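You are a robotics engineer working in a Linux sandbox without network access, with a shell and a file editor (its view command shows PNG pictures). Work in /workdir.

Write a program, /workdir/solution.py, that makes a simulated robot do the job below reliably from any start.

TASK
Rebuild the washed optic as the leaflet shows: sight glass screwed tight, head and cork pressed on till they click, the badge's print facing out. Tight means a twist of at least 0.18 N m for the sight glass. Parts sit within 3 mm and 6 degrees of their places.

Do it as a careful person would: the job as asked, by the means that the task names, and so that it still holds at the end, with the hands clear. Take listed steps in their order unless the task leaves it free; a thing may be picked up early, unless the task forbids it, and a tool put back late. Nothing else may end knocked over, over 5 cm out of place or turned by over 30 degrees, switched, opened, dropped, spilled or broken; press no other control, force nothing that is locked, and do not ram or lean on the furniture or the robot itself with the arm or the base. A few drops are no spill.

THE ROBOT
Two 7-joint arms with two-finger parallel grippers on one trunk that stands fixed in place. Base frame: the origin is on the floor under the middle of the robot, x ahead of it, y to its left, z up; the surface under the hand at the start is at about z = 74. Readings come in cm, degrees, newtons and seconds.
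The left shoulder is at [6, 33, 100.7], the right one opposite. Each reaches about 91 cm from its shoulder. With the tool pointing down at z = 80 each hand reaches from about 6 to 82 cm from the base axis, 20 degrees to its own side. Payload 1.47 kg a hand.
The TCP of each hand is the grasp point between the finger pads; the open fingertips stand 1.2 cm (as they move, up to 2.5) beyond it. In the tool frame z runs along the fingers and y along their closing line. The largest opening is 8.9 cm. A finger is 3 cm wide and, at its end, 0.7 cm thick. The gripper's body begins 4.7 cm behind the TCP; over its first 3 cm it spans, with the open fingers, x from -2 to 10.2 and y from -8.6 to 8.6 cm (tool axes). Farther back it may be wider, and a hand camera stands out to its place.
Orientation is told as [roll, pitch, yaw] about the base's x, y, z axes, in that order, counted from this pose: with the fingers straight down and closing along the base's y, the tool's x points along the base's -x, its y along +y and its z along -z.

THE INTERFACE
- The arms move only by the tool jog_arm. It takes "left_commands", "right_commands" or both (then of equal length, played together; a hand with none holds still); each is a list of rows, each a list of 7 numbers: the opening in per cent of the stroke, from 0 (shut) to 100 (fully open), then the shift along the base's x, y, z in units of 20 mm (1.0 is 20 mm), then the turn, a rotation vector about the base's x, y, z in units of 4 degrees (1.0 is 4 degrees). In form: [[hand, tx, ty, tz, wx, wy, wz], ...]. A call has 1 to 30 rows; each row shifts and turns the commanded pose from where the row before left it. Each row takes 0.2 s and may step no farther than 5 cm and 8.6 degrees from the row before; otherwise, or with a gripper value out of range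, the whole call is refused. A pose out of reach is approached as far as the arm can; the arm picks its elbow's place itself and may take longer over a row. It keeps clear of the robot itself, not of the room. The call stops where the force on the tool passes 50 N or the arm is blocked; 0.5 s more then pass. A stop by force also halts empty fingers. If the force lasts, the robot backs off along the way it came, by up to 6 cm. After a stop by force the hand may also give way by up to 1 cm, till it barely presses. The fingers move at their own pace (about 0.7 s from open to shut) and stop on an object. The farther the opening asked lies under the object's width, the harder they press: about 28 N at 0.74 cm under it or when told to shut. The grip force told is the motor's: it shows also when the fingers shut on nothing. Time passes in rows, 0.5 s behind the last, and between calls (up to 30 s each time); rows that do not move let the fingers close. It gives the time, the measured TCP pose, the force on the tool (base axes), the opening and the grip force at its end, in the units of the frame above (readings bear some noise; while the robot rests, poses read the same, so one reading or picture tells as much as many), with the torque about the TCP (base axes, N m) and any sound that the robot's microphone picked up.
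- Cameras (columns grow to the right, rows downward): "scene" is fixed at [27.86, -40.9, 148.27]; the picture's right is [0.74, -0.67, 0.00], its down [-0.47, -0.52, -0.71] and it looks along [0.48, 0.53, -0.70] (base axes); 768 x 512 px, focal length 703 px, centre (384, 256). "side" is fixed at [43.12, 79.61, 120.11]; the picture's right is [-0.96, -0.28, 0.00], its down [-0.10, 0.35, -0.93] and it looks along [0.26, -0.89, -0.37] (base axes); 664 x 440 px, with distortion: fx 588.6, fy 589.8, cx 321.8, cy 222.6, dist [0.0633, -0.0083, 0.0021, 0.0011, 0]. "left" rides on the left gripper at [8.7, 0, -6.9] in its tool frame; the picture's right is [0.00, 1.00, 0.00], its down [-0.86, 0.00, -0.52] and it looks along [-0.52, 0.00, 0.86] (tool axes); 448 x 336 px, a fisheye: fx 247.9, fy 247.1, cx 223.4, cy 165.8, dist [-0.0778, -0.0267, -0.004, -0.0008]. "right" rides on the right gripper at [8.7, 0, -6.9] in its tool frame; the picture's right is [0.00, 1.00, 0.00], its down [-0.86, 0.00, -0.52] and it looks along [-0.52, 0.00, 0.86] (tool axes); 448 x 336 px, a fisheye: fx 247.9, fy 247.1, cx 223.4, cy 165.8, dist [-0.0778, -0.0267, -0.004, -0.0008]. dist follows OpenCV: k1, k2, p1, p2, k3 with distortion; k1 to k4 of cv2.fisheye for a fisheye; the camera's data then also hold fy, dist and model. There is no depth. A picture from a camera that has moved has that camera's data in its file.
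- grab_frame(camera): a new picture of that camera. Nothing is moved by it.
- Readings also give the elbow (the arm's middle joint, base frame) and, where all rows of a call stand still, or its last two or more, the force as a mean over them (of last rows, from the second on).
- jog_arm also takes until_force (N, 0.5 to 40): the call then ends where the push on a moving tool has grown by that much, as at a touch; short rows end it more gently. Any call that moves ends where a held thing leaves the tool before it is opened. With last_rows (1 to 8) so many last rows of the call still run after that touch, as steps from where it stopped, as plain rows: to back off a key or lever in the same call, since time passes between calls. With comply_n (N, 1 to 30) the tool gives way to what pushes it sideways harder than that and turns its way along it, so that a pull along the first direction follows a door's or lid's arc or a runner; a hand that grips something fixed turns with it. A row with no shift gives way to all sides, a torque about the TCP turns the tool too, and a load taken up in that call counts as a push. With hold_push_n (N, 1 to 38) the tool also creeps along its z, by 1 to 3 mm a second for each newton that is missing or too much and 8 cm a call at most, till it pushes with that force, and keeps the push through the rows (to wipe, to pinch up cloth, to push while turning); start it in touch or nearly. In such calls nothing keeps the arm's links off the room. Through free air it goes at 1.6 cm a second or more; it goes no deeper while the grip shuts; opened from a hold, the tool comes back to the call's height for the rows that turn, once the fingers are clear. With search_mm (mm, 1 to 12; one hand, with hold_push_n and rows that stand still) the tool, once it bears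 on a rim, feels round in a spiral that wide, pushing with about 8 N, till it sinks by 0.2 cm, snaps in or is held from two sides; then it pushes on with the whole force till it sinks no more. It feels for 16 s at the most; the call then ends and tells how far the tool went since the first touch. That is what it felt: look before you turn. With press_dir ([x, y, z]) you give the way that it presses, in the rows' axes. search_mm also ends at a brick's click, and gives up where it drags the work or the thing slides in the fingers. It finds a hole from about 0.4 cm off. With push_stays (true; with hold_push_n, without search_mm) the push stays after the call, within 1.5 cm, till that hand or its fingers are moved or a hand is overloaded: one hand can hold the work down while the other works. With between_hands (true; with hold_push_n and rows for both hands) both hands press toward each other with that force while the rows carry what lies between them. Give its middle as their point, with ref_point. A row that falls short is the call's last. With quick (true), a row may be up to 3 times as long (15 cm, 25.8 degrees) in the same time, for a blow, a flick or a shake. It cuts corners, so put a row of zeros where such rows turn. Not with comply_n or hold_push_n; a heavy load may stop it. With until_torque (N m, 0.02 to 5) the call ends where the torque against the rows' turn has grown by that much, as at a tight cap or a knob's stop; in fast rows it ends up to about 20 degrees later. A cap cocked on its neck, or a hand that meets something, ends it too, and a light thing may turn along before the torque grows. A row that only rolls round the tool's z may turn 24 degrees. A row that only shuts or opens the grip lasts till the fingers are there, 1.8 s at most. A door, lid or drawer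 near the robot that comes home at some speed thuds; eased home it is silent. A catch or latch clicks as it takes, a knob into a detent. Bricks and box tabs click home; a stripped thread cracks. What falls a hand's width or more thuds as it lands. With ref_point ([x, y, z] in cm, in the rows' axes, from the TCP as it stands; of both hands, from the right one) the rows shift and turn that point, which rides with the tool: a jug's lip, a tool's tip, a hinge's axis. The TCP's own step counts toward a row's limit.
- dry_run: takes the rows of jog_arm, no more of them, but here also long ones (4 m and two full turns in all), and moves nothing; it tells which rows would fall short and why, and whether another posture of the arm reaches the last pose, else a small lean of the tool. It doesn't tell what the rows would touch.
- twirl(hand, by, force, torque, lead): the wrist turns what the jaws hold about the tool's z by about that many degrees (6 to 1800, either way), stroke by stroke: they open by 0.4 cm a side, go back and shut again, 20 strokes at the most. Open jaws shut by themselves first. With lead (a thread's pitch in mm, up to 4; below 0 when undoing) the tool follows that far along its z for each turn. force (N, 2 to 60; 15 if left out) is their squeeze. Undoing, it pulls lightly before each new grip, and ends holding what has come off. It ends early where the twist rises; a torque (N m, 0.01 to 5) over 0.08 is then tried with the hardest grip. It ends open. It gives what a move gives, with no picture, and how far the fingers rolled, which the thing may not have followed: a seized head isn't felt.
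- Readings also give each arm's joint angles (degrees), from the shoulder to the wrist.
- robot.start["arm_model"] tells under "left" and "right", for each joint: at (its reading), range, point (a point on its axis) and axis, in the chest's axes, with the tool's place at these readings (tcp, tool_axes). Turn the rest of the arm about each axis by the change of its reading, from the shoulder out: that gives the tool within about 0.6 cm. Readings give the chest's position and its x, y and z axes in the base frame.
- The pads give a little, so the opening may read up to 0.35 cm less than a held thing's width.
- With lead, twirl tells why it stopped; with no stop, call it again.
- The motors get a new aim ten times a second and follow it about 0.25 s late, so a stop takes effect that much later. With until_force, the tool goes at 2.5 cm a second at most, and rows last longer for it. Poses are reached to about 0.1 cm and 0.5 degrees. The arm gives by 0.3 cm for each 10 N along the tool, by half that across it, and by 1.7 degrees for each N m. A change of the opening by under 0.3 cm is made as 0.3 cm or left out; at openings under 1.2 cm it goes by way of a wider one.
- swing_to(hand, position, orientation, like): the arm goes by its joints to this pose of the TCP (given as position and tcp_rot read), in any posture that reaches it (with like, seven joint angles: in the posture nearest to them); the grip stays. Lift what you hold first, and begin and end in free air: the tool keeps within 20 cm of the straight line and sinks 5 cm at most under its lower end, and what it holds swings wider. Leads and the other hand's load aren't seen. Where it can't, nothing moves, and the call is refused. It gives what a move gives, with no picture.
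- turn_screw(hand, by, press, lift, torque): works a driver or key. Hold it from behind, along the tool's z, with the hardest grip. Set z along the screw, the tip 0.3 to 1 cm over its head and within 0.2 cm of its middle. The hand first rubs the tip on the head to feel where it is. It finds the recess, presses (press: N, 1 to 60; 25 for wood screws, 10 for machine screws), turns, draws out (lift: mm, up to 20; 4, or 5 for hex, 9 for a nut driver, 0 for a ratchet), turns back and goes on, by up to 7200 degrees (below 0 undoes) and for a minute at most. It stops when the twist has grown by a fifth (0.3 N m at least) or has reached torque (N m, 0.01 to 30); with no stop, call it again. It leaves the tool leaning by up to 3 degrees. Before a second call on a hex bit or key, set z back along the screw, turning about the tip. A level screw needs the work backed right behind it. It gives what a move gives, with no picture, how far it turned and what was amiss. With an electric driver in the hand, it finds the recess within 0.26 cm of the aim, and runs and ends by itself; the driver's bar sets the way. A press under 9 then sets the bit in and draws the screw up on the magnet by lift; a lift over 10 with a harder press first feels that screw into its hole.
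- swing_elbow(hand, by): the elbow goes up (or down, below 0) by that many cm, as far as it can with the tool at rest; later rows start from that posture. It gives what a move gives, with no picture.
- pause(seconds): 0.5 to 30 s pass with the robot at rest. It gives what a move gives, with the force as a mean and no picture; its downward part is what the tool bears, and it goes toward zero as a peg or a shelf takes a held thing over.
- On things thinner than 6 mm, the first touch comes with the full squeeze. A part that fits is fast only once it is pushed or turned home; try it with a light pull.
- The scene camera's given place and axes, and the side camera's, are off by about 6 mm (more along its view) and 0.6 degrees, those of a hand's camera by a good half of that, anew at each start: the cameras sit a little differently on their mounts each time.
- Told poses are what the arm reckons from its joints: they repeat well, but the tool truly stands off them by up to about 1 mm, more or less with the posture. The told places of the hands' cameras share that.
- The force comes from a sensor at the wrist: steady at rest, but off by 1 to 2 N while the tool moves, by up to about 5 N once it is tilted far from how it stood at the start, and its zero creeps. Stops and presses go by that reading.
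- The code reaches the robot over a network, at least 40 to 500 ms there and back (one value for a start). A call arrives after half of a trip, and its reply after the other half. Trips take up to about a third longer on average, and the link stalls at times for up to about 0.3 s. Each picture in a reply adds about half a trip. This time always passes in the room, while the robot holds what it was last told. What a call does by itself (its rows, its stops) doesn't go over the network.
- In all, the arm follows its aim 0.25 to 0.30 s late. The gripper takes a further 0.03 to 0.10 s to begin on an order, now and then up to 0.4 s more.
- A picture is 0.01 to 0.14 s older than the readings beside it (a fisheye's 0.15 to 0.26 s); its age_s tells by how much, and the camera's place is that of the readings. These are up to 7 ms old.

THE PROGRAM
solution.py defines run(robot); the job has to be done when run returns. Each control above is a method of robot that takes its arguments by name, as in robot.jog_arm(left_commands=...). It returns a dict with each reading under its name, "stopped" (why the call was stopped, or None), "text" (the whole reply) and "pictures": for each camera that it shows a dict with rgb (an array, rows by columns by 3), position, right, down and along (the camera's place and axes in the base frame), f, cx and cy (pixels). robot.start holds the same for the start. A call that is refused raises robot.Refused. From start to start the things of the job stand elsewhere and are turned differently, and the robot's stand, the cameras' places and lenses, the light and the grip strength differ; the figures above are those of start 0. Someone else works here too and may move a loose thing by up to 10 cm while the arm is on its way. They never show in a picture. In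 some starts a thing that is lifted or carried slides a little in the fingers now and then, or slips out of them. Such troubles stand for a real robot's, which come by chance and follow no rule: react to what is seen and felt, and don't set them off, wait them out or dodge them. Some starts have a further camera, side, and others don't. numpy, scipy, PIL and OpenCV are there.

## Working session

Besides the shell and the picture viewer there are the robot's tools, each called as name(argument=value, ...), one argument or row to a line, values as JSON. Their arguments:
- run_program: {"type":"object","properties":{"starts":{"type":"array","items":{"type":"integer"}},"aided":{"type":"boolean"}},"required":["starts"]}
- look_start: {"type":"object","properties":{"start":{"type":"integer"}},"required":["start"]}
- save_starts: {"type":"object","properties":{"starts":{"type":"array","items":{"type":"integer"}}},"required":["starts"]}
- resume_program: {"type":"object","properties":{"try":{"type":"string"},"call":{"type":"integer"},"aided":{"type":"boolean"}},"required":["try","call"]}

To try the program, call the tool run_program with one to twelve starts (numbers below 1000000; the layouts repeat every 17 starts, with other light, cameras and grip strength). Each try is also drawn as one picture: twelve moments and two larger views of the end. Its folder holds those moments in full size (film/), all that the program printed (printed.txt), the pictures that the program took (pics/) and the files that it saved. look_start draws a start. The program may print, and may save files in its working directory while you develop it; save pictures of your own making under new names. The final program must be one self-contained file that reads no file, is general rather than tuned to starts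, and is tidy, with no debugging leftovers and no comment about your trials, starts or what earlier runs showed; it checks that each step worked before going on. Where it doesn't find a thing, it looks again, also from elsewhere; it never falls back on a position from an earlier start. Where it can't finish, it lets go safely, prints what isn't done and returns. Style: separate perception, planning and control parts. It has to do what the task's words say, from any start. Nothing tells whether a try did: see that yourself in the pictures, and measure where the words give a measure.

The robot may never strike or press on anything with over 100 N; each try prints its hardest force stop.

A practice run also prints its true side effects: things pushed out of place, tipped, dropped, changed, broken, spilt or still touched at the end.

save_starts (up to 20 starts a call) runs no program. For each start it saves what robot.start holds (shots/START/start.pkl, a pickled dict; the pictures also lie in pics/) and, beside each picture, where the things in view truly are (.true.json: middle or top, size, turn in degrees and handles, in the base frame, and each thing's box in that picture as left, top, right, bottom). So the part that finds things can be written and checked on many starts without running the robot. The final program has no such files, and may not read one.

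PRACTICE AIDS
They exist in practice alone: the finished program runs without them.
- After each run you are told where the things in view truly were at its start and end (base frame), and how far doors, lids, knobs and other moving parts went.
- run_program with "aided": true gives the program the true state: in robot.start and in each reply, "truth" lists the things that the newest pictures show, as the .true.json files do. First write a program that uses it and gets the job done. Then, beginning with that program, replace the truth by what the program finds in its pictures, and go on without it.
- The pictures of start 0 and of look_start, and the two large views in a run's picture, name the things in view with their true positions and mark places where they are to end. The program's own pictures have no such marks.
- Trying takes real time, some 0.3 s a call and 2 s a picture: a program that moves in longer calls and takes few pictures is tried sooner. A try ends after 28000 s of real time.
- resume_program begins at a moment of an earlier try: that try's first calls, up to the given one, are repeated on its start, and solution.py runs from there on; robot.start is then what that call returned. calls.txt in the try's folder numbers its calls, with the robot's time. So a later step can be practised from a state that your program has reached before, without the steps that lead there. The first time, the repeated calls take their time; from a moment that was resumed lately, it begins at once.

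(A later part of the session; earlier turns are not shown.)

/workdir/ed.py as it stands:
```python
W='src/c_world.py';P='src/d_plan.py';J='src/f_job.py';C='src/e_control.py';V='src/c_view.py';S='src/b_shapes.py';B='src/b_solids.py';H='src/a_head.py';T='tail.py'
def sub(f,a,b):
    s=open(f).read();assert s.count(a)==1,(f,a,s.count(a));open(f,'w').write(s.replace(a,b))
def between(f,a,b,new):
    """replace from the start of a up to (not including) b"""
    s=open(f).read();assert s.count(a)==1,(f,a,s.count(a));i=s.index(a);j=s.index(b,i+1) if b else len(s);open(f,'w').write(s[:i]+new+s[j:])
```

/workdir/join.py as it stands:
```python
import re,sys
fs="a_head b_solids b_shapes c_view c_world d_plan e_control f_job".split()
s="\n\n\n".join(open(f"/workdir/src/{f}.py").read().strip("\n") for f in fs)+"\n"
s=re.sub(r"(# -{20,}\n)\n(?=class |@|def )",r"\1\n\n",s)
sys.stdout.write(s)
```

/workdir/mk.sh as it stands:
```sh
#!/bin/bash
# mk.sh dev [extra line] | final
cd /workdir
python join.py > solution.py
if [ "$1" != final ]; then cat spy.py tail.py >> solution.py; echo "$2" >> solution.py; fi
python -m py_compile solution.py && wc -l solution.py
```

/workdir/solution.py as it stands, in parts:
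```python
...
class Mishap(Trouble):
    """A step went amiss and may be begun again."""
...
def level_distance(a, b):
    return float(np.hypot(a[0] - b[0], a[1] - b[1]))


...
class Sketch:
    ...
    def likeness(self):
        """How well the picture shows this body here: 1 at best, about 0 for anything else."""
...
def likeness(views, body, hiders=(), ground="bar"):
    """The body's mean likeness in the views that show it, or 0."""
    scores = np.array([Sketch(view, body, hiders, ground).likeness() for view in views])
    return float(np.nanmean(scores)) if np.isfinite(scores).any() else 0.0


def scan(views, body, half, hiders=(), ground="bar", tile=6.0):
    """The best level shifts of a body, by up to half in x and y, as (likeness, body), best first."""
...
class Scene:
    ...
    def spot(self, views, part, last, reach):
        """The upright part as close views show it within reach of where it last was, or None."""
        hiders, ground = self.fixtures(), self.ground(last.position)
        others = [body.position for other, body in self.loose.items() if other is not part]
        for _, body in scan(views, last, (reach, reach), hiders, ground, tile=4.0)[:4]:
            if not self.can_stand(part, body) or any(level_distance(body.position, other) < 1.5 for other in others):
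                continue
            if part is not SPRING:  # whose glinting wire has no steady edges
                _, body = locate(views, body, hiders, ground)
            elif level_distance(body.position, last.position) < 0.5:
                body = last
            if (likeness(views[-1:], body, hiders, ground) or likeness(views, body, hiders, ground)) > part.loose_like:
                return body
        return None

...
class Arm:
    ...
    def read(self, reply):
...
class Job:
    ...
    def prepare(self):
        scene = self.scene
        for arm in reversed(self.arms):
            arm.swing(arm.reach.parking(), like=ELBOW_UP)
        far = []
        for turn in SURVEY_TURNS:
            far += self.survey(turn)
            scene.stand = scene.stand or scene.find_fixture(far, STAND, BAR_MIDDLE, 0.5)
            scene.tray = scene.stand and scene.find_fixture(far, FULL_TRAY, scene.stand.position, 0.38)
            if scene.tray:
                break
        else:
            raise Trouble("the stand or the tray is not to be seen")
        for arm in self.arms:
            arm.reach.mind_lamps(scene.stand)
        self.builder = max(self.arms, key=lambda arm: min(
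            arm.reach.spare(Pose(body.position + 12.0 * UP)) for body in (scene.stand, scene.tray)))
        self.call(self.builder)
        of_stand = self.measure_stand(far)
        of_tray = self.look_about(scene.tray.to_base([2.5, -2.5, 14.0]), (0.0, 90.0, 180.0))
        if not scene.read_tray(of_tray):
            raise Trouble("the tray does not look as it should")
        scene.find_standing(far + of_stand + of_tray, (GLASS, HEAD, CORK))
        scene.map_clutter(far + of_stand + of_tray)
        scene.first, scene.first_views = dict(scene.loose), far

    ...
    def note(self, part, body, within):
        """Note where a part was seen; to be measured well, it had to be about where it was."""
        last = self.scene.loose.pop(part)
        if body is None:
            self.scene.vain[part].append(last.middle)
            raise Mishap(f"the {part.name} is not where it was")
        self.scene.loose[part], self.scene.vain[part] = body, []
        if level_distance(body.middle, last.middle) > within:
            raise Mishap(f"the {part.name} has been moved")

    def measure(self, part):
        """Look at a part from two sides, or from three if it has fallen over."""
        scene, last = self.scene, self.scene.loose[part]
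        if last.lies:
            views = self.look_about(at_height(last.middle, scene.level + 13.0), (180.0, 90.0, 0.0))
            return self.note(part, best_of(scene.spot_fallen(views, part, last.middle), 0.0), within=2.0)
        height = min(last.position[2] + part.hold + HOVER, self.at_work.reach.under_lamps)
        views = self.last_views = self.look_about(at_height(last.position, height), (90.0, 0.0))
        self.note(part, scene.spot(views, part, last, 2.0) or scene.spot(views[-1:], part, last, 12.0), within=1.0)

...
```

run_program(
  starts=[80,82,84],
  aided=true,
)

```text
start 80: the program ran to its end; ended at 777 s after 422 calls; force stops 0; side effects: none; picture: runs/071_start80/film.png
truly, at the start (base frame, cm): sealing ring middle [63.5, 14.5, 77.1], turned 80.0 degrees; valve spindle middle [69.5, 10.0, 78.3], turned 90.0 degrees; coil spring middle [63.7, 10.0, 77.7], turned 90.0 degrees; measure badge middle [69.5, 15.6, 76.2], turned -90.0 degrees; sight glass middle [54.9, -12.5, 76.1], turned -45.0 degrees; optic head middle [77.3, 10.9, 76.2], turned -114.0 degrees; cork sleeve middle [71.2, 2.1, 75.2], turned 166.0 degrees; thumb nut middle [62.0, 55.0, 91.2], turned -90.0 degrees; tasting glass middle [58.0, -30.5, 77.5], turned 90.0 degrees; top cover middle [62.0, 50.0, 90.5], turned -90.0 degrees; thumb nut middle [62.0, 45.0, 91.2], turned -90.0 degrees; steel barrel middle [62.0, 50.0, 83.7], turned -90.0 degrees; tasting glass middle [66.8, -30.5, 77.5], turned 90.0 degrees; piston middle [62.0, 50.0, 87.6], turned -90.0 degrees; valve cage middle [62.0, 50.0, 78.7], turned -90.0 degrees
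truly, at the end (base frame, cm): sealing ring middle [61.5, -2.0, 81.8], turned -28.0 degrees; valve spindle middle [61.5, -2.0, 82.1], turned 107.0 degrees; coil spring middle [61.4, -2.0, 83.5], turned 90.0 degrees; measure badge middle [56.9, -2.0, 81.7], turned -90.0 degrees; sight glass middle [61.5, -2.0, 84.1], turned -84.0 degrees; optic head middle [61.5, -2.0, 87.7], turned -115.0 degrees; cork sleeve middle [61.5, -2.0, 88.4], turned -19.0 degrees; thumb nut middle [62.0, 55.0, 91.2], turned -90.0 degrees; top cover middle [62.0, 50.0, 90.5], turned -90.0 degrees; thumb nut middle [62.0, 45.0, 91.2], turned -90.0 degrees; steel barrel middle [62.0, 50.0, 83.7], turned -90.0 degrees; piston middle [62.0, 50.0, 87.6], turned -90.0 degrees
777s taps {'badge': 2} ['head True 89.85', 'Once more: the cork is not where it was.', 'cork True 90.56', 'The optic is rebuilt.']

start 82: the program ran to its end; ended at 881 s after 470 calls; force stops 0; side effects: none; picture: runs/071_start82/film.png
truly, at the start (base frame, cm): sealing ring middle [63.3, 10.6, 77.2], turned 93.0 degrees; valve spindle middle [69.5, 5.0, 78.3], turned 90.0 degrees; coil spring middle [63.7, 5.0, 77.7], turned 90.0 degrees; measure badge middle [69.5, 10.6, 76.2], turned -90.0 degrees; sight glass middle [45.6, 6.0, 76.1], turned -170.0 degrees; optic head middle [70.4, -3.0, 76.2], turned 16.0 degrees; cork sleeve middle [46.6, -2.1, 75.2], turned 76.0 degrees; tasting glass middle [58.0, -35.5, 77.5], turned 90.0 degrees; tasting glass middle [66.8, -35.5, 77.5], turned 90.0 degrees; thumb nut middle [62.0, 40.0, 91.2], turned -90.0 degrees; top cover middle [62.0, 45.0, 90.5], turned -90.0 degrees
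truly, at the end (base frame, cm): sealing ring middle [61.4, -6.9, 81.8], turned 97.0 degrees; valve spindle middle [61.5, -6.9, 82.1], turned 90.0 degrees; coil spring middle [61.4, -7.0, 83.5], turned 76.0 degrees; measure badge middle [56.9, -7.0, 81.7], turned -90.0 degrees; sight glass middle [61.5, -7.0, 84.1], turned -176.0 degrees; optic head middle [61.5, -7.0, 87.7], turned 141.0 degrees; cork sleeve middle [61.5, -7.0, 88.4], turned 72.0 degrees; thumb nut middle [62.0, 50.0, 91.2], turned -90.0 degrees; top cover middle [62.0, 45.0, 90.5], turned -90.0 degrees; thumb nut middle [62.0, 40.0, 91.2], turned -90.0 degrees; steel barrel middle [62.0, 45.0, 83.7], turned -90.0 degrees; piston middle [62.0, 45.0, 87.6], turned -90.0 degrees
881s taps {} ['head True 90.16', 'Once more: the cork has been moved.', 'Once more: the cork has been moved.', 'Once more: the cork is not where it was.', 'Once more: the cork is not in the fingers.', 'cork False 90.22', 'cork True 92.11', 'SLID badge [-0.03 -0.03  0.5 ]', 'SLID badge [-0.03  0.04  0.45]', 'The optic is rebuilt.']

start 84: the program ran to its end; ended at 1033 s after 465 calls; force stops 0; side effects: none; picture: runs/071_start84/film.png
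truly, at the start (base frame, cm): sealing ring middle [58.2, 10.9, 77.2], turned 98.0 degrees; valve spindle middle [64.5, 5.0, 78.3], turned 90.0 degrees; coil spring middle [58.7, 5.0, 77.7], turned 90.0 degrees; measure badge middle [64.5, 10.6, 76.2], turned -90.0 degrees; sight glass middle [60.8, -16.5, 76.1], turned 149.0 degrees; optic head middle [65.3, -25.7, 76.2], turned -158.0 degrees; cork sleeve middle [44.9, -21.0, 75.2], turned 144.0 degrees; tasting glass middle [53.0, -35.5, 77.5], turned 90.0 degrees; thumb nut middle [57.0, 40.0, 91.2], turned -90.0 degrees; tasting glass middle [61.8, -35.5, 77.5], turned 90.0 degrees; top cover middle [57.0, 45.0, 90.5], turned -90.0 degrees; steel barrel middle [57.0, 45.0, 83.7], turned -90.0 degrees; piston middle [57.0, 45.0, 87.6], turned -90.0 degrees; thumb nut middle [57.0, 50.0, 91.2], turned -90.0 degrees; tasting glass middle [70.6, -35.5, 77.5], turned 90.0 degrees; scrap tray middle [71.5, 26.0, 75.3], turned -90.0 degrees
truly, at the end (base frame, cm): sealing ring middle [56.4, -6.9, 81.8], turned 105.0 degrees; valve spindle middle [56.5, -7.0, 82.1], turned 90.0 degrees; coil spring middle [56.5, -6.9, 83.5], turned 90.0 degrees; measure badge middle [51.9, -7.0, 81.7], turned -90.0 degrees; sight glass middle [56.5, -7.0, 84.1], turned 57.0 degrees; optic head middle [56.5, -7.0, 87.7], turned -90.0 degrees; cork sleeve middle [56.5, -7.0, 88.4], turned -180.0 degrees; thumb nut middle [57.0, 50.0, 91.2], turned -90.0 degrees; top cover middle [57.0, 45.0, 90.5], turned -90.0 degrees; thumb nut middle [57.0, 40.0, 91.2], turned -90.0 degrees; steel barrel middle [57.0, 45.0, 83.7], turned -90.0 degrees; piston middle [57.0, 45.0, 87.6], turned -90.0 degrees; valve cage middle [57.0, 45.0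, 78.7], turned -90.0 degrees; tasting glass middle [53.0, -35.5, 77.5], turned 90.0 degrees; flight board middle [56.0, -60.0, 75.1], turned -90.0 degrees
1033s taps {} ['head True 90.19', 'Once more: the cork has been moved.', 'Once more: the cork has been moved.', 'Once more: the cork is not where it was.', 'cork False 90.47', 'cork True 92.13', 'The optic is rebuilt.']
```

```bash
cd /workdir && for s in 80 82 84; do echo == $s; grep first runs/071_start$s/log.txt; awk '/STEP cork/{c=1} /STEP badge/{c=0} c' runs/071_start$s/log.txt | cut -c1-150; done
```

```text
== 80
94 first [71.22  2.25 73.99]
481 STEP cork
495   spot 2.0 None None
495   spot 12.0 None None
495 PRINT Once more: the cork is not where it was.
551   changed [ 93. -44.] [62. 14.] [ 88. -44.] [ 94. -35.] true [71.2, 2.1, 75.2]
565   spot 2.5 None None
565   fallen [62. 14.] [(0.65, 124, 94), (0.64, -60, 94)] [-4.8  14.09  2.01] tilt 0 93.8
583   spot 2.5 None None
583   fallen [71.2  18.23] [] None
602   spot 2.5 [ 0.03  0.13 -0.01] tilt 0 0.0 0.9
602   fallen [71.22  2.25] [] None
620   spot 2.0 [ 0.1   0.13 -0.01] tilt 0 0.0 0.88
640   took left yaw 185 lean 4 [-0.13 -0.01  3.38]
640   inhand lift [-0.01  0.14  0.04] tilt 0 w 2.04 g 26.6 
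672   spot 2.0 [-0.01  0.12 -0.01] tilt 0 0.0 0.84
682   took left yaw 0 lean 0 [0.   0.   3.36]
682   inhand lift [ 0.01 -0.07 -0.05] tilt 0 w 2.07 g 27.7 
687   inhand over [-0.05 -0.11 -0.07] tilt 0 w 2.07 g 27.8 
704   press True 90.56
713   top head -0.01
715   seated True 0.55 (array([-0.  , -0.13,  0.01]), 0)
== 82
93 first [46.48 -2.1  74.02]
518 STEP cork
534   spot 2.0 None None
534   spot 12.0 [20.74 25.04  0.02] tilt 0 0.0 0.7
534 PRINT Once more: the cork has been moved.
551   spot 2.0 None None
551   spot 12.0 [16.94 35.7   0.02] tilt 0 0.0 0.68
551 PRINT Once more: the cork has been moved.
564   spot 2.0 None None
564   spot 12.0 None None
564 PRINT Once more: the cork is not where it was.
623   changed [32. 33.] true [46.6, -2.1, 75.2]
638   spot 2.5 None None
638   fallen [63.54 33.6 ] [] None
652   spot 2.5 [0.01 0.11 0.02] tilt 0 0.0 0.91
652   fallen [46.47 -2.1 ] [(0.64, -3, 94)] [ 1.75  0.08 -0.16] tilt 0 93.8
667   spot 2.0 [0.   0.07 0.02] tilt 0 0.0 0.89
676 PRINT Once more: the cork is not in the fingers.
719   changed [33. 34.] true [46.6, -2.0, 75.2]
732   spot 2.5 [-0.03  0.02  0.02] tilt 0 0.0 0.91
732   fallen [46.6  -2.03] [(0.62, 5, 94)] [ 1.7   0.09 -0.16] tilt 0 93.8
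747   spot 2.0 [0.02 0.06 0.02] tilt 0 0.0 0.9
756   took left yaw 0 lean 0 [0.02 0.   3.46]
756   inhand lift [0.07 0.02 0.02] tilt 0 w 2.03 g 25.3 
762   inhand over [ 0.02 -0.04 -0.02] tilt 0 w 2.03 g 25.8 
791   press False 90.22
799   top cork 0.15
818   press True 92.11
825   top head 0.02
828   seated True 0.58 (array([ 0.02, -0.09, -0.02]), 0)
== 84
110 first [ 44.98 -21.    74.03]
696 STEP cork
714   spot 2.0 None None
714   spot 12.0 [17.64 44.02  0.03] tilt 0 0.0 0.7
714 PRINT Once more: the cork has been moved.
733   spot 2.0 None None
733   spot 12.0 [17.59 55.48  0.03] tilt 0 0.0 0.68
733 PRINT Once more: the cork has been moved.
749   spot 2.0 None None
749   spot 12.0 None None
749 PRINT Once more: the cork is not where it was.
816   changed [32. 31.] [59. 11.] true [44.9, -21.0, 75.2]
833   spot 2.5 None None
833   fallen [62.49 34.48] [] None
851   spot 2.5 [ 0.02 -0.02  0.03] tilt 0 0.0 0.88
851   fallen [ 44.97 -21.  ] [] None
869   spot 2.0 [ 0.04 -0.03  0.03] tilt 0 0.0 0.88
888   took left yaw -39 lean 0 [-0.03  0.02  3.54]
888   inhand lift [0.04 0.01 0.02] tilt 0 w 1.95 g 25.9 
895   inhand over [0.03 0.05 0.03] tilt 0 w 1.95 g 25.4 
928   press False 90.47
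938   top cork 0.11
957   press True 92.13
966   top head 0.01
969   seated True 0.59 (array([-0.04, -0.  , -0.03]), 0)
```

```bash
cd /workdir && python - <<'E'
from ed import *
s=open(J).read()
a=s.index('        last = self.scene.loose.pop(part)');b=s.index('    def measure(self, part)')
s=s[:a]+'''        scene = self.scene
        last = scene.loose.pop(part)
        scene.vain[part].append(last.middle)
        if body is None:
            raise Mishap(f"the {part.name} is not where it was")
        scene.loose[part] = body
        if level_distance(body.middle, last.middle) > within:
            raise Mishap(f"the {part.name} has been moved")
        scene.vain[part].clear()

'''+s[b:]
open(J,'w').write(s)
sub(W,'''        for _, body in scan(views, last, (reach, reach), hiders, ground, tile=4.0)[:4]:''','''        least = part.loose_like + 0.07 * (len(views) == 1)
        for _, body in scan(views, last, (reach, reach), hiders, ground, tile=4.0)[:4]:''')
sub(W,'''or likeness(views, body, hiders, ground)) > part.loose_like:''','''or likeness(views, body, hiders, ground)) > least:''')
E
./mk.sh final; awk 'length>120' solution.py; cp solution.py final_v2.py
```

```text
1842 solution.py
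```

run_program(
  starts=[85,86,87,88,89,90,91,92,93,94,95,96],
  aided=false,
)

```text
start 85: the program ran to its end; ended at 1030 s after 559 calls; force stops 0; side effects: none; picture: runs/072_start85/film.png
truly, at the start (base frame, cm): sealing ring middle [63.5, 26.2, 77.2], turned 91.0 degrees; valve spindle middle [69.5, 20.0, 78.3], turned 90.0 degrees; coil spring middle [63.7, 20.0, 77.7], turned 90.0 degrees; measure badge middle [69.5, 25.6, 76.2], turned -90.0 degrees; sight glass middle [65.2, -12.3, 76.1], turned -94.0 degrees; optic head middle [73.6, 8.0, 76.2], turned -17.0 degrees; cork sleeve middle [80.1, 3.7, 75.2], turned 122.0 degrees; tasting glass middle [58.0, -20.5, 77.5], turned 90.0 degrees
truly, at the end (base frame, cm): sealing ring middle [61.4, 8.1, 81.8], turned -17.0 degrees; valve spindle middle [61.5, 8.0, 82.1], turned 86.0 degrees; coil spring middle [61.5, 8.0, 83.5], turned 88.0 degrees; measure badge middle [69.5, 25.6, 76.2], turned -90.0 degrees; sight glass middle [61.5, 8.0, 84.1], turned -17.0 degrees; optic head middle [61.5, 8.0, 87.7], turned -56.0 degrees; cork sleeve middle [61.5, 8.0, 88.4], turned -50.0 degrees; thumb nut middle [62.0, 55.0, 91.2], turned -90.0 degrees; top cover middle [62.0, 60.0, 90.5], turned -90.0 degrees; thumb nut middle [62.0, 65.0, 91.2], turned -90.0 degrees; steel barrel middle [62.0, 60.0, 83.7], turned -90.0 degrees; piston middle [62.0, 60.0, 87.6], turned -90.0 degrees
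Once more: a part has left the fingers.
Once more: the fingers have missed the cork.
Once more: the fingers have missed the cork.
Stopped: the cork does not click home. Not fitted: cork, badge.

start 86: the program ran to its end; ended at 649 s after 334 calls; force stops 0; side effects: none; picture: runs/072_start86/film.png
truly, at the start (base frame, cm): sealing ring middle [64.2, 19.6, 77.1], turned 115.0 degrees; valve spindle middle [69.5, 15.0, 78.3], turned 90.0 degrees; coil spring middle [63.7, 15.0, 77.7], turned 90.0 degrees; measure badge middle [69.5, 20.6, 76.2], turned -90.0 degrees; sight glass middle [53.0, 0.8, 76.1], turned 68.0 degrees; optic head middle [73.2, 5.1, 76.2], turned 42.0 degrees; cork sleeve middle [58.4, -5.8, 75.2], turned 101.0 degrees; tasting glass middle [58.0, -25.5, 77.5], turned 90.0 degrees; tasting glass middle [66.8, -25.5, 77.5], turned 90.0 degrees; tasting glass middle [75.6, -25.5, 77.5], turned 90.0 degrees; red miniature middle [75.5, -34.0, 79.3], turned -90.0 degrees
truly, at the end (base frame, cm): sealing ring middle [61.5, 3.0, 81.8], turned -174.0 degrees; valve spindle middle [61.5, 3.0, 82.1], turned 98.0 degrees; coil spring middle [61.4, 3.1, 83.5], turned 90.0 degrees; measure badge middle [56.9, 3.0, 81.7], turned -90.0 degrees; sight glass middle [61.5, 3.0, 84.1], turned 50.0 degrees; optic head middle [61.5, 3.0, 87.7], turned -56.0 degrees; cork sleeve middle [61.5, 3.0, 88.4], turned 18.0 degrees; thumb nut middle [62.0, 50.0, 91.2], turned -90.0 degrees; thumb nut middle [62.0, 60.0, 91.2], turned -90.0 degrees; top cover middle [62.0, 55.0, 90.5], turned -90.0 degrees; steel barrel middle [62.0, 55.0, 83.7], turned -90.0 degrees; piston middle [62.0, 55.0, 87.6], turned -90.0 degrees
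The optic is rebuilt.

start 87: the program ran to its end; ended at 595 s after 293 calls; force stops 0; side effects: none; picture: runs/072_start87/film.png
truly, at the start (base frame, cm): sealing ring middle [59.3, 20.7, 77.2], turned 83.0 degrees; valve spindle middle [64.5, 15.0, 78.3], turned 90.0 degrees; coil spring middle [58.7, 15.0, 77.7], turned 90.0 degrees; measure badge middle [64.5, 20.6, 76.2], turned -90.0 degrees; sight glass middle [47.0, -1.8, 76.1], turned -75.0 degrees; optic head middle [59.3, -10.9, 76.2], turned -157.0 degrees; cork sleeve middle [58.6, -5.3, 75.2], turned 92.0 degrees; tasting glass middle [53.0, -25.5, 77.5], turned 90.0 degrees; thumb nut middle [57.0, 50.0, 91.2], turned -90.0 degrees; tasting glass middle [61.8, -25.5, 77.5], turned 90.0 degrees; top cover middle [57.0, 55.0, 90.5], turned -90.0 degrees; tasting glass middle [70.6, -25.5, 77.5], turned 90.0 degrees; steel barrel middle [57.0, 55.0, 83.7], turned -90.0 degrees; piston middle [57.0, 55.0, 87.6], turned -90.0 degrees; red miniature middle [70.5, -34.0, 79.3], turned -90.0 degrees; thumb nut middle [57.0, 60.0, 91.2], turned -90.0 degrees
truly, at the end (base frame, cm): sealing ring middle [56.5, 3.1, 81.8], turned -90.0 degrees; valve spindle middle [56.5, 3.0, 82.1], turned 90.0 degrees; coil spring middle [56.5, 2.9, 83.5], turned 90.0 degrees; measure badge middle [51.9, 2.9, 81.7], turned -90.0 degrees; sight glass middle [56.5, 3.0, 84.1], turned -93.0 degrees; optic head middle [56.5, 3.0, 87.7], turned 108.0 degrees; cork sleeve middle [56.5, 3.0, 88.4], turned 7.0 degrees; thumb nut middle [57.0, 50.0, 91.2], turned -90.0 degrees; thumb nut middle [57.0, 60.0, 91.2], turned -90.0 degrees; top cover middle [57.0, 55.0, 90.5], turned -90.0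 degrees; steel barrel middle [57.0, 55.0, 83.7], turned -90.0 degrees; piston middle [57.0, 55.0, 87.6], turned -90.0 degrees; valve cage middle [57.0, 55.0, 78.7], turned -90.0 degrees; flight board middle [56.0, -50.0, 75.1], turned -90.0 degrees
The optic is rebuilt.

start 88: the program ran to its end; ended at 735 s after 374 calls; force stops 0; side effects: none; picture: runs/072_start88/film.png
truly, at the start (base frame, cm): sealing ring middle [68.7, 20.8, 77.2], turned 90.0 degrees; valve spindle middle [74.5, 15.0, 78.3], turned 90.0 degrees; coil spring middle [68.7, 15.0, 77.7], turned 90.0 degrees; measure badge middle [74.5, 20.6, 76.2], turned -90.0 degrees; sight glass middle [60.4, -4.8, 76.1], turned 44.0 degrees; optic head middle [78.2, -1.0, 76.2], turned -165.0 degrees; cork sleeve middle [66.5, -13.8, 75.2], turned -28.0 degrees; thumb nut middle [67.0, 60.0, 91.2], turned -90.0 degrees; top cover middle [67.0, 55.0, 90.5], turned -90.0 degrees; thumb nut middle [67.0, 50.0, 91.2], turned -90.0 degrees; tasting glass middle [63.0, -25.5, 77.5], turned 90.0 degrees; steel barrel middle [67.0, 55.0, 83.7], turned -90.0 degrees; piston middle [67.0, 55.0, 87.6], turned -90.0 degrees
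truly, at the end (base frame, cm): sealing ring middle [66.5, 3.0, 81.8], turned 83.0 degrees; valve spindle middle [66.5, 3.0, 82.1], turned 90.0 degrees; coil spring middle [66.4, 3.0, 83.5], turned 90.0 degrees; measure badge middle [61.9, 3.0, 81.7], turned -90.0 degrees; sight glass middle [66.5, 3.0, 84.1], turned -15.0 degrees; optic head middle [66.5, 3.0, 87.7], turned 20.0 degrees; cork sleeve middle [66.5, 3.0, 88.4], turned -35.0 degrees; thumb nut middle [67.0, 50.0, 91.2], turned -90.0 degrees; thumb nut middle [67.0, 60.0, 91.2], turned -90.0 degrees; top cover middle [67.0, 55.0, 90.5], turned -90.0 degrees
The optic is rebuilt.

start 89: the program ran to its end; ended at 606 s after 314 calls; force stops 0; side effects: none; picture: runs/072_start89/film.png
truly, at the start (base frame, cm): sealing ring middle [63.7, 10.8, 77.2], turned 90.0 degrees; valve spindle middle [69.5, 5.0, 78.3], turned 90.0 degrees; coil spring middle [63.7, 5.0, 77.7], turned 90.0 degrees; measure badge middle [69.5, 10.6, 76.2], turned -90.0 degrees; sight glass middle [54.3, -14.2, 76.1], turned 51.0 degrees; optic head middle [66.7, 17.8, 76.2], turned -55.0 degrees; cork sleeve middle [78.8, 1.0, 75.2], turned 121.0 degrees; thumb nut middle [62.0, 40.0, 91.2], turned -90.0 degrees; tasting glass middle [58.0, -35.5, 77.5], turned 90.0 degrees; top cover middle [62.0, 45.0, 90.5], turned -90.0 degrees
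truly, at the end (base frame, cm): sealing ring middle [61.4, -7.0, 81.8], turned 88.0 degrees; valve spindle middle [61.5, -7.0, 82.1], turned 90.0 degrees; coil spring middle [61.5, -7.0, 83.5], turned 90.0 degrees; measure badge middle [56.9, -7.0, 81.7], turned -90.0 degrees; sight glass middle [61.5, -7.0, 84.1], turned 6.0 degrees; optic head middle [61.5, -7.0, 87.7], turned -131.0 degrees; cork sleeve middle [61.5, -7.0, 88.4], turned 132.0 degrees; thumb nut middle [62.0, 50.0, 91.2], turned -90.0 degrees; top cover middle [62.0, 45.0, 90.5], turned -90.0 degrees; thumb nut middle [62.0, 40.0, 91.2], turned -90.0 degrees; steel barrel middle [62.0, 45.0, 83.7], turned -90.0 degrees; piston middle [62.0, 45.0, 87.6], turned -90.0 degrees
The optic is rebuilt.

start 90: the program ran to its end; ended at 539 s after 280 calls; force stops 0; side effects: none; picture: runs/072_start90/film.png
truly, at the start (base frame, cm): sealing ring middle [60.7, 21.1, 77.0], turned 96.0 degrees; valve spindle middle [64.5, 15.0, 78.3], turned 90.0 degrees; coil spring middle [58.7, 15.0, 77.7], turned 90.0 degrees; measure badge middle [64.5, 20.6, 76.2], turned -90.0 degrees; sight glass middle [45.6, 3.5, 76.1], turned 42.0 degrees; optic head middle [47.4, -7.4, 76.2], turned -39.0 degrees; cork sleeve middle [55.9, -10.7, 75.2], turned 59.0 degrees; tasting glass middle [53.0, -25.5, 77.5], turned 90.0 degrees; tasting glass middle [61.8, -25.5, 77.5], turned 90.0 degrees; thumb nut middle [57.0, 50.0, 91.2], turned -90.0 degrees; tasting glass middle [70.6, -25.5, 77.5], turned 90.0 degrees; red miniature middle [70.5, -34.0, 79.3], turned -90.0 degrees; top cover middle [57.0, 55.0, 90.5], turned -90.0 degrees; blue miniature middle [70.5, -40.6, 79.3], turned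 -90.0 degrees; steel barrel middle [57.0, 55.0, 83.7], turned -90.0 degrees; thumb nut middle [57.0, 60.0, 91.2], turned -90.0 degrees
truly, at the end (base frame, cm): sealing ring middle [56.4, 3.0, 81.8], turned 88.0 degrees; valve spindle middle [56.5, 3.0, 82.1], turned 106.0 degrees; coil spring middle [56.4, 3.0, 83.5], turned 78.0 degrees; measure badge middle [51.9, 3.0, 81.7], turned -90.0 degrees; sight glass middle [56.5, 3.0, 84.1], turned 42.0 degrees; optic head middle [56.5, 3.0, 87.7], turned -38.0 degrees; cork sleeve middle [56.5, 3.0, 88.4], turned 59.0 degrees; thumb nut middle [57.0, 50.0, 91.2], turned -90.0 degrees; thumb nut middle [57.0, 60.0, 91.2], turned -90.0 degrees; top cover middle [57.0, 55.0, 90.5], turned -90.0 degrees; steel barrel middle [57.0, 55.0, 83.7], turned -90.0 degrees; piston middle [57.0, 55.0, 87.6], turned -90.0 degrees; valve cage middle [57.0, 55.0, 78.7], turned -90.0 degrees; flight board middle [56.0, -50.0, 75.1], turned -90.0 degrees
The optic is rebuilt.

start 91: the program ran to its end; ended at 826 s after 340 calls; force stops 0; side effects: none; picture: runs/072_start91/film.png
truly, at the start (base frame, cm): sealing ring middle [62.9, 25.4, 77.1], turned 97.0 degrees; valve spindle middle [69.5, 20.0, 78.3], turned 90.0 degrees; coil spring middle [63.7, 20.0, 77.7], turned 90.0 degrees; measure badge middle [69.5, 25.6, 76.2], turned -90.0 degrees; sight glass middle [50.4, 11.3, 76.1], turned -24.0 degrees; optic head middle [76.8, 28.2, 76.2], turned 33.0 degrees; cork sleeve middle [75.5, -0.5, 75.2], turned 165.0 degrees; thumb nut middle [62.0, 55.0, 91.2], turned -90.0 degrees; top cover middle [62.0, 60.0, 90.5], turned -90.0 degrees; thumb nut middle [62.0, 65.0, 91.2], turned -90.0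 degrees; steel barrel middle [62.0, 60.0, 83.7], turned -90.0 degrees; piston middle [62.0, 60.0, 87.6], turned -90.0 degrees; tasting glass middle [58.0, -20.5, 77.5], turned 90.0 degrees; valve cage middle [62.0, 60.0, 78.7], turned -90.0 degrees; tasting glass middle [66.8, -20.5, 77.5], turned 90.0 degrees
truly, at the end (base frame, cm): sealing ring middle [61.4, 8.0, 81.8], turned 73.0 degrees; valve spindle middle [61.5, 8.0, 82.1], turned 86.0 degrees; coil spring middle [61.4, 8.1, 83.5], turned 87.0 degrees; measure badge middle [56.9, 8.1, 81.7], turned -90.0 degrees; sight glass middle [61.5, 8.0, 84.1], turned -22.0 degrees; optic head middle [61.5, 8.0, 87.7], turned -53.0 degrees; cork sleeve middle [61.5, 8.0, 88.4], turned 165.0 degrees; thumb nut middle [62.0, 55.0, 91.2], turned -90.0 degrees; top cover middle [62.0, 60.0, 90.5], turned -90.0 degrees; thumb nut middle [62.0, 65.0, 91.2], turned -90.0 degrees; steel barrel middle [62.0, 60.0, 83.7], turned -90.0 degrees; piston middle [62.0, 60.0, 87.6], turned -90.0 degrees
The optic is rebuilt.

start 92: the program ran to its end; ended at 789 s after 423 calls; force stops 0; side effects: none; picture: runs/072_start92/film.png
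truly, at the start (base frame, cm): sealing ring middle [64.2, 20.4, 77.2], turned 108.0 degrees; valve spindle middle [69.5, 15.0, 78.3], turned 90.0 degrees; coil spring middle [63.7, 15.0, 77.7], turned 90.0 degrees; measure badge middle [69.5, 20.6, 76.2], turned -90.0 degrees; sight glass middle [77.2, -1.9, 76.1], turned -85.0 degrees; optic head middle [66.6, -9.5, 76.2], turned 30.0 degrees; cork sleeve middle [67.1, -19.3, 75.2], turned 6.0 degrees; tasting glass middle [58.0, -25.5, 77.5], turned 90.0 degrees; tasting glass middle [66.8, -25.5, 77.5], turned 90.0 degrees; tasting glass middle [75.6, -25.5, 77.5], turned 90.0 degrees
truly, at the end (base frame, cm): sealing ring middle [61.6, 3.0, 81.8], turned 147.0 degrees; valve spindle middle [61.5, 3.0, 82.1], turned 90.0 degrees; coil spring middle [61.4, 3.1, 83.5], turned 90.0 degrees; measure badge middle [56.9, 3.0, 81.7], turned -90.0 degrees; sight glass middle [61.5, 3.0, 84.1], turned -98.0 degrees; optic head middle [61.5, 3.0, 87.7], turned 30.0 degrees; cork sleeve middle [61.5, 3.0, 88.4], turned 87.0 degrees; thumb nut middle [62.0, 50.0, 91.2], turned -90.0 degrees; thumb nut middle [62.0, 60.0, 91.2], turned -90.0 degrees; top cover middle [62.0, 55.0, 90.5], turned -90.0 degrees; steel barrel middle [62.0, 55.0, 83.7], turned -90.0 degrees; piston middle [62.0, 55.0, 87.6], turned -90.0 degrees
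Once more: the fingers have missed the cork.
Once more: the cork has been moved.
The optic is rebuilt.

start 93: the program ran to its end; ended at 617 s after 300 calls; force stops 0; side effects: none; picture: runs/072_start93/film.png
truly, at the start (base frame, cm): sealing ring middle [58.7, 6.8, 77.1], turned 79.0 degrees; valve spindle middle [64.5, 0.0, 78.3], turned 90.0 degrees; coil spring middle [58.7, 0.0, 77.7], turned 90.0 degrees; measure badge middle [64.5, 5.6, 76.2], turned -90.0 degrees; sight glass middle [67.8, -5.4, 76.1], turned 64.0 degrees; optic head middle [68.1, -15.6, 76.2], turned 18.0 degrees; cork sleeve middle [51.0, -3.4, 75.2], turned 94.0 degrees; thumb nut middle [57.0, 35.0, 91.2], turned -90.0 degrees; tasting glass middle [53.0, -40.5, 77.5], turned 90.0 degrees; tasting glass middle [61.8, -40.5, 77.5], turned 90.0 degrees; top cover middle [57.0, 40.0, 90.5], turned -90.0 degrees; tasting glass middle [70.6, -40.5, 77.5], turned 90.0 degrees; thumb nut middle [57.0, 45.0, 91.2], turned -90.0 degrees; steel barrel middle [57.0, 40.0, 83.7], turned -90.0 degrees; piston middle [57.0, 40.0, 87.6], turned -90.0 degrees; red miniature middle [70.5, -49.0, 79.3], turned -90.0 degrees
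truly, at the end (base frame, cm): sealing ring middle [56.4, -12.1, 81.8], turned 169.0 degrees; valve spindle middle [56.5, -12.0, 82.1], turned 90.0 degrees; coil spring middle [56.5, -12.0, 83.5], turned 90.0 degrees; measure badge middle [51.9, -12.0, 81.7], turned -90.0 degrees; sight glass middle [56.5, -12.0, 84.1], turned 95.0 degrees; optic head middle [56.5, -12.0, 87.7], turned 107.0 degrees; cork sleeve middle [56.5, -12.0, 88.4], turned 166.0 degrees; thumb nut middle [57.0, 45.0, 91.2], turned -90.0 degrees; top cover middle [57.0, 40.0, 90.5], turned -90.0 degrees; thumb nut middle [57.0, 35.0, 91.2], turned -90.0 degrees; steel barrel middle [57.0, 40.0, 83.7], turned -90.0 degrees; piston middle [57.0, 40.0, 87.6], turned -90.0 degrees; tasting glass middle [53.0, -40.5, 77.5], turned 90.0 degrees; valve cage middle [57.0, 40.0, 78.7], turned -90.0 degrees
The optic is rebuilt.

start 94: the program ran to its end; ended at 746 s after 383 calls; force stops 0; side effects: none; picture: runs/072_start94/film.png
truly, at the start (base frame, cm): sealing ring middle [64.9, 15.9, 77.1], turned 90.0 degrees; valve spindle middle [69.5, 10.0, 78.3], turned 90.0 degrees; coil spring middle [63.7, 10.0, 77.7], turned 90.0 degrees; measure badge middle [69.5, 15.6, 76.2], turned -90.0 degrees; sight glass middle [69.6, -15.4, 76.1], turned 99.0 degrees; optic head middle [72.6, -22.2, 76.2], turned -75.0 degrees; cork sleeve middle [53.0, -18.2, 75.2], turned -71.0 degrees; thumb nut middle [62.0, 45.0, 91.2], turned -90.0 degrees; tasting glass middle [58.0, -30.5, 77.5], turned 90.0 degrees; top cover middle [62.0, 50.0, 90.5], turned -90.0 degrees
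truly, at the end (base frame, cm): sealing ring middle [61.5, -2.1, 81.8], turned 94.0 degrees; valve spindle middle [61.5, -2.0, 82.1], turned 90.0 degrees; coil spring middle [61.5, -1.9, 83.5], turned 90.0 degrees; measure badge middle [56.9, -2.1, 81.7], turned -90.0 degrees; sight glass middle [61.5, -2.0, 84.1], turned 95.0 degrees; optic head middle [61.5, -2.0, 87.7], turned -38.0 degrees; cork sleeve middle [61.5, -2.0, 88.4], turned -71.0 degrees; thumb nut middle [62.0, 55.0, 91.2], turned -90.0 degrees; top cover middle [62.0, 50.0, 90.5], turned -90.0 degrees; thumb nut middle [62.0, 45.0, 91.2], turned -90.0 degrees; steel barrel middle [62.0, 50.0, 83.7], turned -90.0 degrees; piston middle [62.0, 50.0, 87.6], turned -90.0 degrees
Once more: the fingers have missed the sight glass.
Once more: the sight glass has been moved.
The optic is rebuilt.

start 95: the program ran to its end; ended at 891 s after 440 calls; force stops 0; side effects: none; picture: runs/072_start95/film.png
truly, at the start (base frame, cm): sealing ring middle [68.8, 20.9, 77.2], turned 91.0 degrees; valve spindle middle [74.5, 15.0, 78.3], turned 90.0 degrees; coil spring middle [68.7, 15.0, 77.7], turned 90.0 degrees; measure badge middle [74.5, 20.6, 76.2], turned -90.0 degrees; sight glass middle [54.5, 17.5, 76.1], turned -155.0 degrees; optic head middle [69.7, -11.7, 76.2], turned 130.0 degrees; cork sleeve middle [79.1, -10.8, 75.2], turned 118.0 degrees; tasting glass middle [63.0, -25.5, 77.5], turned 90.0 degrees; tasting glass middle [71.8, -25.5, 77.5], turned 90.0 degrees; thumb nut middle [67.0, 50.0, 91.2], turned -90.0 degrees
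truly, at the end (base frame, cm): sealing ring middle [66.5, 3.0, 81.8], turned 83.0 degrees; valve spindle middle [66.5, 3.0, 82.1], turned 90.0 degrees; coil spring middle [66.5, 3.0, 83.5], turned 90.0 degrees; measure badge middle [61.9, 3.0, 81.7], turned -90.0 degrees; sight glass middle [66.5, 3.0, 84.1], turned -156.0 degrees; optic head middle [66.5, 3.0, 87.7], turned 129.0 degrees; cork sleeve middle [66.5, 3.0, 88.4], turned 117.0 degrees; thumb nut middle [67.0, 50.0, 91.2], turned -90.0 degrees; thumb nut middle [67.0, 60.0, 91.2], turned -90.0 degrees; top cover middle [67.0, 55.0, 90.5], turned -90.0 degrees
Once more: the fingers have missed the sight glass.
Once more: the sight glass is not where it was.
The optic is rebuilt.

start 96: the program ran to its end; ended at 693 s after 307 calls; force stops 0; side effects: none; picture: runs/072_start96/film.png
truly, at the start (base frame, cm): sealing ring middle [58.7, 20.8, 77.2], turned 90.0 degrees; valve spindle middle [64.5, 15.0, 78.3], turned 90.0 degrees; coil spring middle [58.7, 15.0, 77.7], turned 90.0 degrees; measure badge middle [64.5, 20.6, 76.2], turned -90.0 degrees; sight glass middle [73.6, 0.9, 76.1], turned -109.0 degrees; optic head middle [74.3, 19.9, 76.2], turned -13.0 degrees; cork sleeve middle [53.2, -10.8, 75.2], turned -93.0 degrees; tasting glass middle [53.0, -25.5, 77.5], turned 90.0 degrees; thumb nut middle [57.0, 50.0, 91.2], turned -90.0 degrees; tasting glass middle [61.8, -25.5, 77.5], turned 90.0 degrees; top cover middle [57.0, 55.0, 90.5], turned -90.0 degrees; thumb nut middle [57.0, 60.0, 91.2], turned -90.0 degrees; steel barrel middle [57.0, 55.0, 83.7], turned -90.0 degrees
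truly, at the end (base frame, cm): sealing ring middle [56.5, 3.1, 81.8], turned 94.0 degrees; valve spindle middle [56.5, 3.0, 82.1], turned 90.0 degrees; coil spring middle [56.5, 3.0, 83.5], turned 90.0 degrees; measure badge middle [51.9, 3.0, 81.7], turned -90.0 degrees; sight glass middle [56.5, 3.0, 84.1], turned -131.0 degrees; optic head middle [56.5, 3.0, 87.7], turned -16.0 degrees; cork sleeve middle [56.5, 3.0, 88.4], turned -93.0 degrees; thumb nut middle [57.0, 50.0, 91.2], turned -90.0 degrees; thumb nut middle [57.0, 60.0, 91.2], turned -90.0 degrees; top cover middle [57.0, 55.0, 90.5], turned -90.0 degrees; steel barrel middle [57.0, 55.0, 83.7], turned -90.0 degrees; piston middle [57.0, 55.0, 87.6], turned -90.0 degrees; valve cage middle [57.0, 55.0, 78.7], turned -90.0 degrees; flight board middle [56.0, -50.0, 75.1], turned -90.0 degrees
The optic is rebuilt.
```

View /workdir/runs/072_start85/film.png

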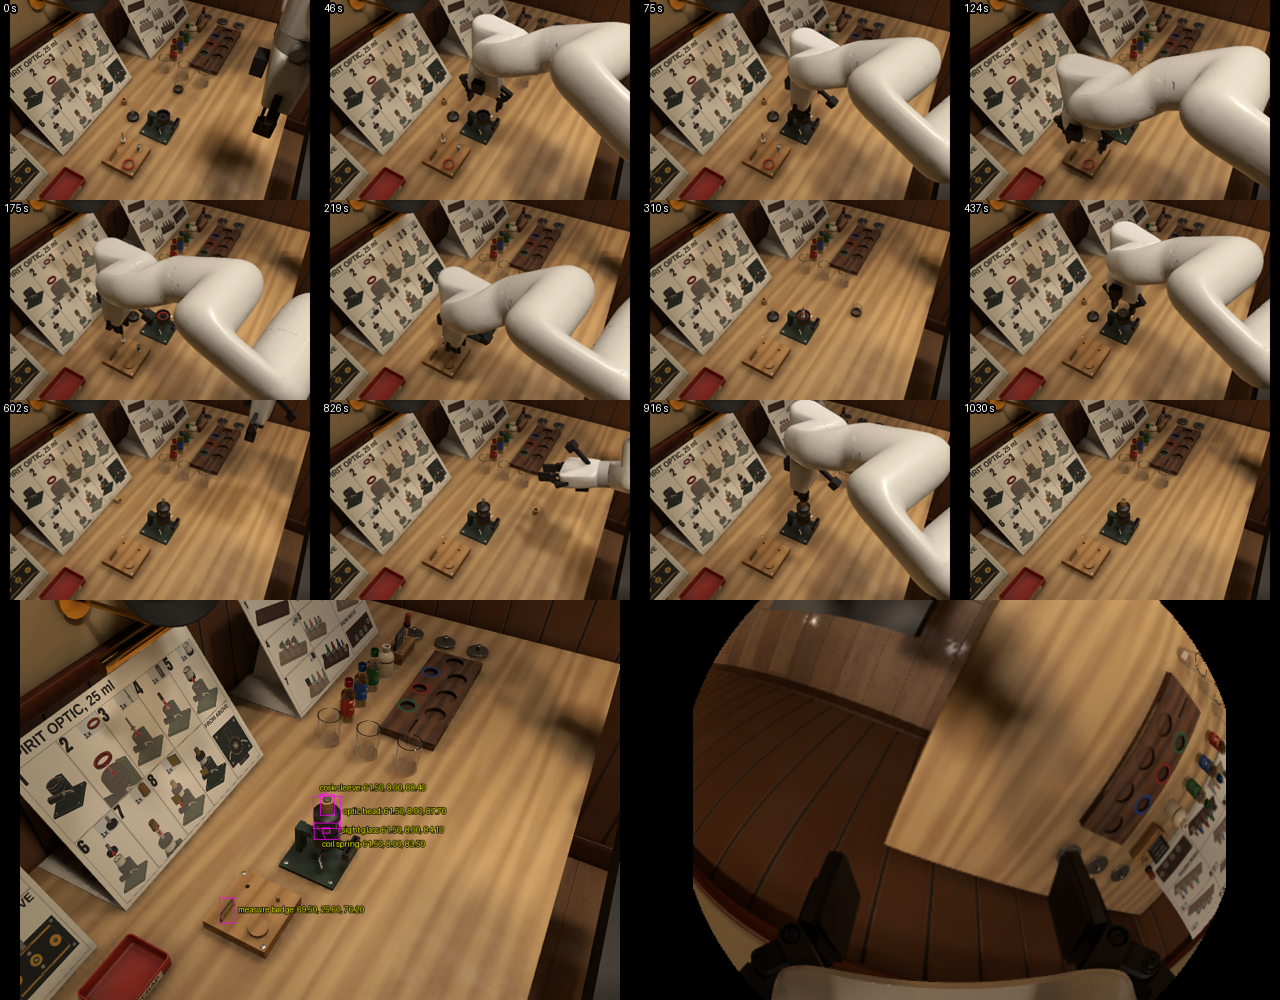

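```bash
cd /workdir && awk '$4!="jog_arm"{printf "%s:%.0f%s ", $1, $2, substr($4,1,1)}' runs/072_start85/calls.txt; echo; echo; awk '$1>=395{printf "%s:%.1f%s ", $1, $2-p, ($4=="jog_arm"?"":$4)} {p=$2}' runs/072_start85/calls.txt
```

```text
1:2s 2:5s 6:10g 8:13g 10:15g 16:27g 18:29g 20:31g 24:42g 28:48g 32:53g 36:58g 46:81g 50:86g 54:91g 58:118g 62:124g 66:129g 84:161g 86:162g 89:166g 93:172g 112:203g 115:208g 119:214g 135:244g 145:262g 151:270g 179:319g 183:325g 199:414t 200:437t 208:450g 212:456g 218:464g 240:501g 244:506g 274:553g 277:559g 282:566g 304:602g 306:605g 308:608g 314:621g 316:623g 318:625g 322:632g 326:638g 330:644g 335:651g 340:663g 344:668g 348:674g 361:697g 365:702g 369:708g 381:731g 385:737g 389:743g 411:780g 415:786g 419:792g 438:832g 442:838g 

395:2.0 396:1.4 397:0.9 398:1.1 399:1.5 400:1.5 401:1.4 402:1.1 403:3.9 404:1.9 405:3.8 406:1.1 407:1.5 408:1.7 409:3.5 410:1.2 411:0.2grab_frame 412:1.3 413:3.4 414:1.2 415:0.2grab_frame 416:1.3 417:3.3 418:1.3 419:0.2grab_frame 420:3.5 421:3.3 422:1.7 423:1.7 424:2.0 425:2.1 426:1.1 427:1.5 428:1.5 429:1.7 430:4.1 431:1.8 432:3.5 433:1.1 434:1.5 435:1.7 436:4.2 437:1.5 438:0.1grab_frame 439:1.6 440:3.3 441:1.5 442:0.1grab_frame 443:1.1 444:1.7 445:2.3 446:1.3 447:1.5 448:1.5 449:1.7 450:2.1 451:1.7 452:1.7 453:4.2 454:1.7 455:1.6 456:1.5 457:1.6 458:1.4 459:1.5 460:1.5 461:1.5 462:1.5 463:1.5 464:1.4 465:1.5 466:1.5 467:1.1 468:1.5 469:0.9 470:1.1 471:3.7 472:1.5 473:1.4 474:1.5 475:1.5 476:2.0 477:2.3 478:2.2 479:1.5 480:1.4 481:1.5 482:1.7 483:1.4 484:2.1 485:1.1 486:1.0 487:1.3 488:3.8 489:1.1 490:0.9 491:1.1 492:3.4 493:1.5 494:1.6 495:1.5 496:1.4 497:1.5 498:1.5 499:1.5 500:1.6 501:1.5 502:1.5 503:1.5 504:1.5 505:1.5 506:1.3 507:0.9 508:1.3 509:3.6 510:1.1 511:0.8 512:1.5 513:3.7 514:1.5 515:1.5 516:1.5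 517:1.5 518:1.5 519:1.4 520:1.5 521:1.5 522:1.5 523:1.5 524:1.4 525:1.5 526:1.5 527:1.5 528:1.1 529:0.9 530:1.3 531:3.7 532:1.1 533:0.8 534:1.1 535:3.7 536:1.4 537:1.5 538:1.5 539:1.6 540:1.5 541:1.5 542:1.5 543:1.5 544:2.3 545:1.5 546:1.5 547:1.4 548:1.5 549:1.5 550:1.5 551:1.1 552:1.0 553:1.3 554:3.7 555:1.2 556:2.5 557:1.3 558:0.9 559:3.0 
```

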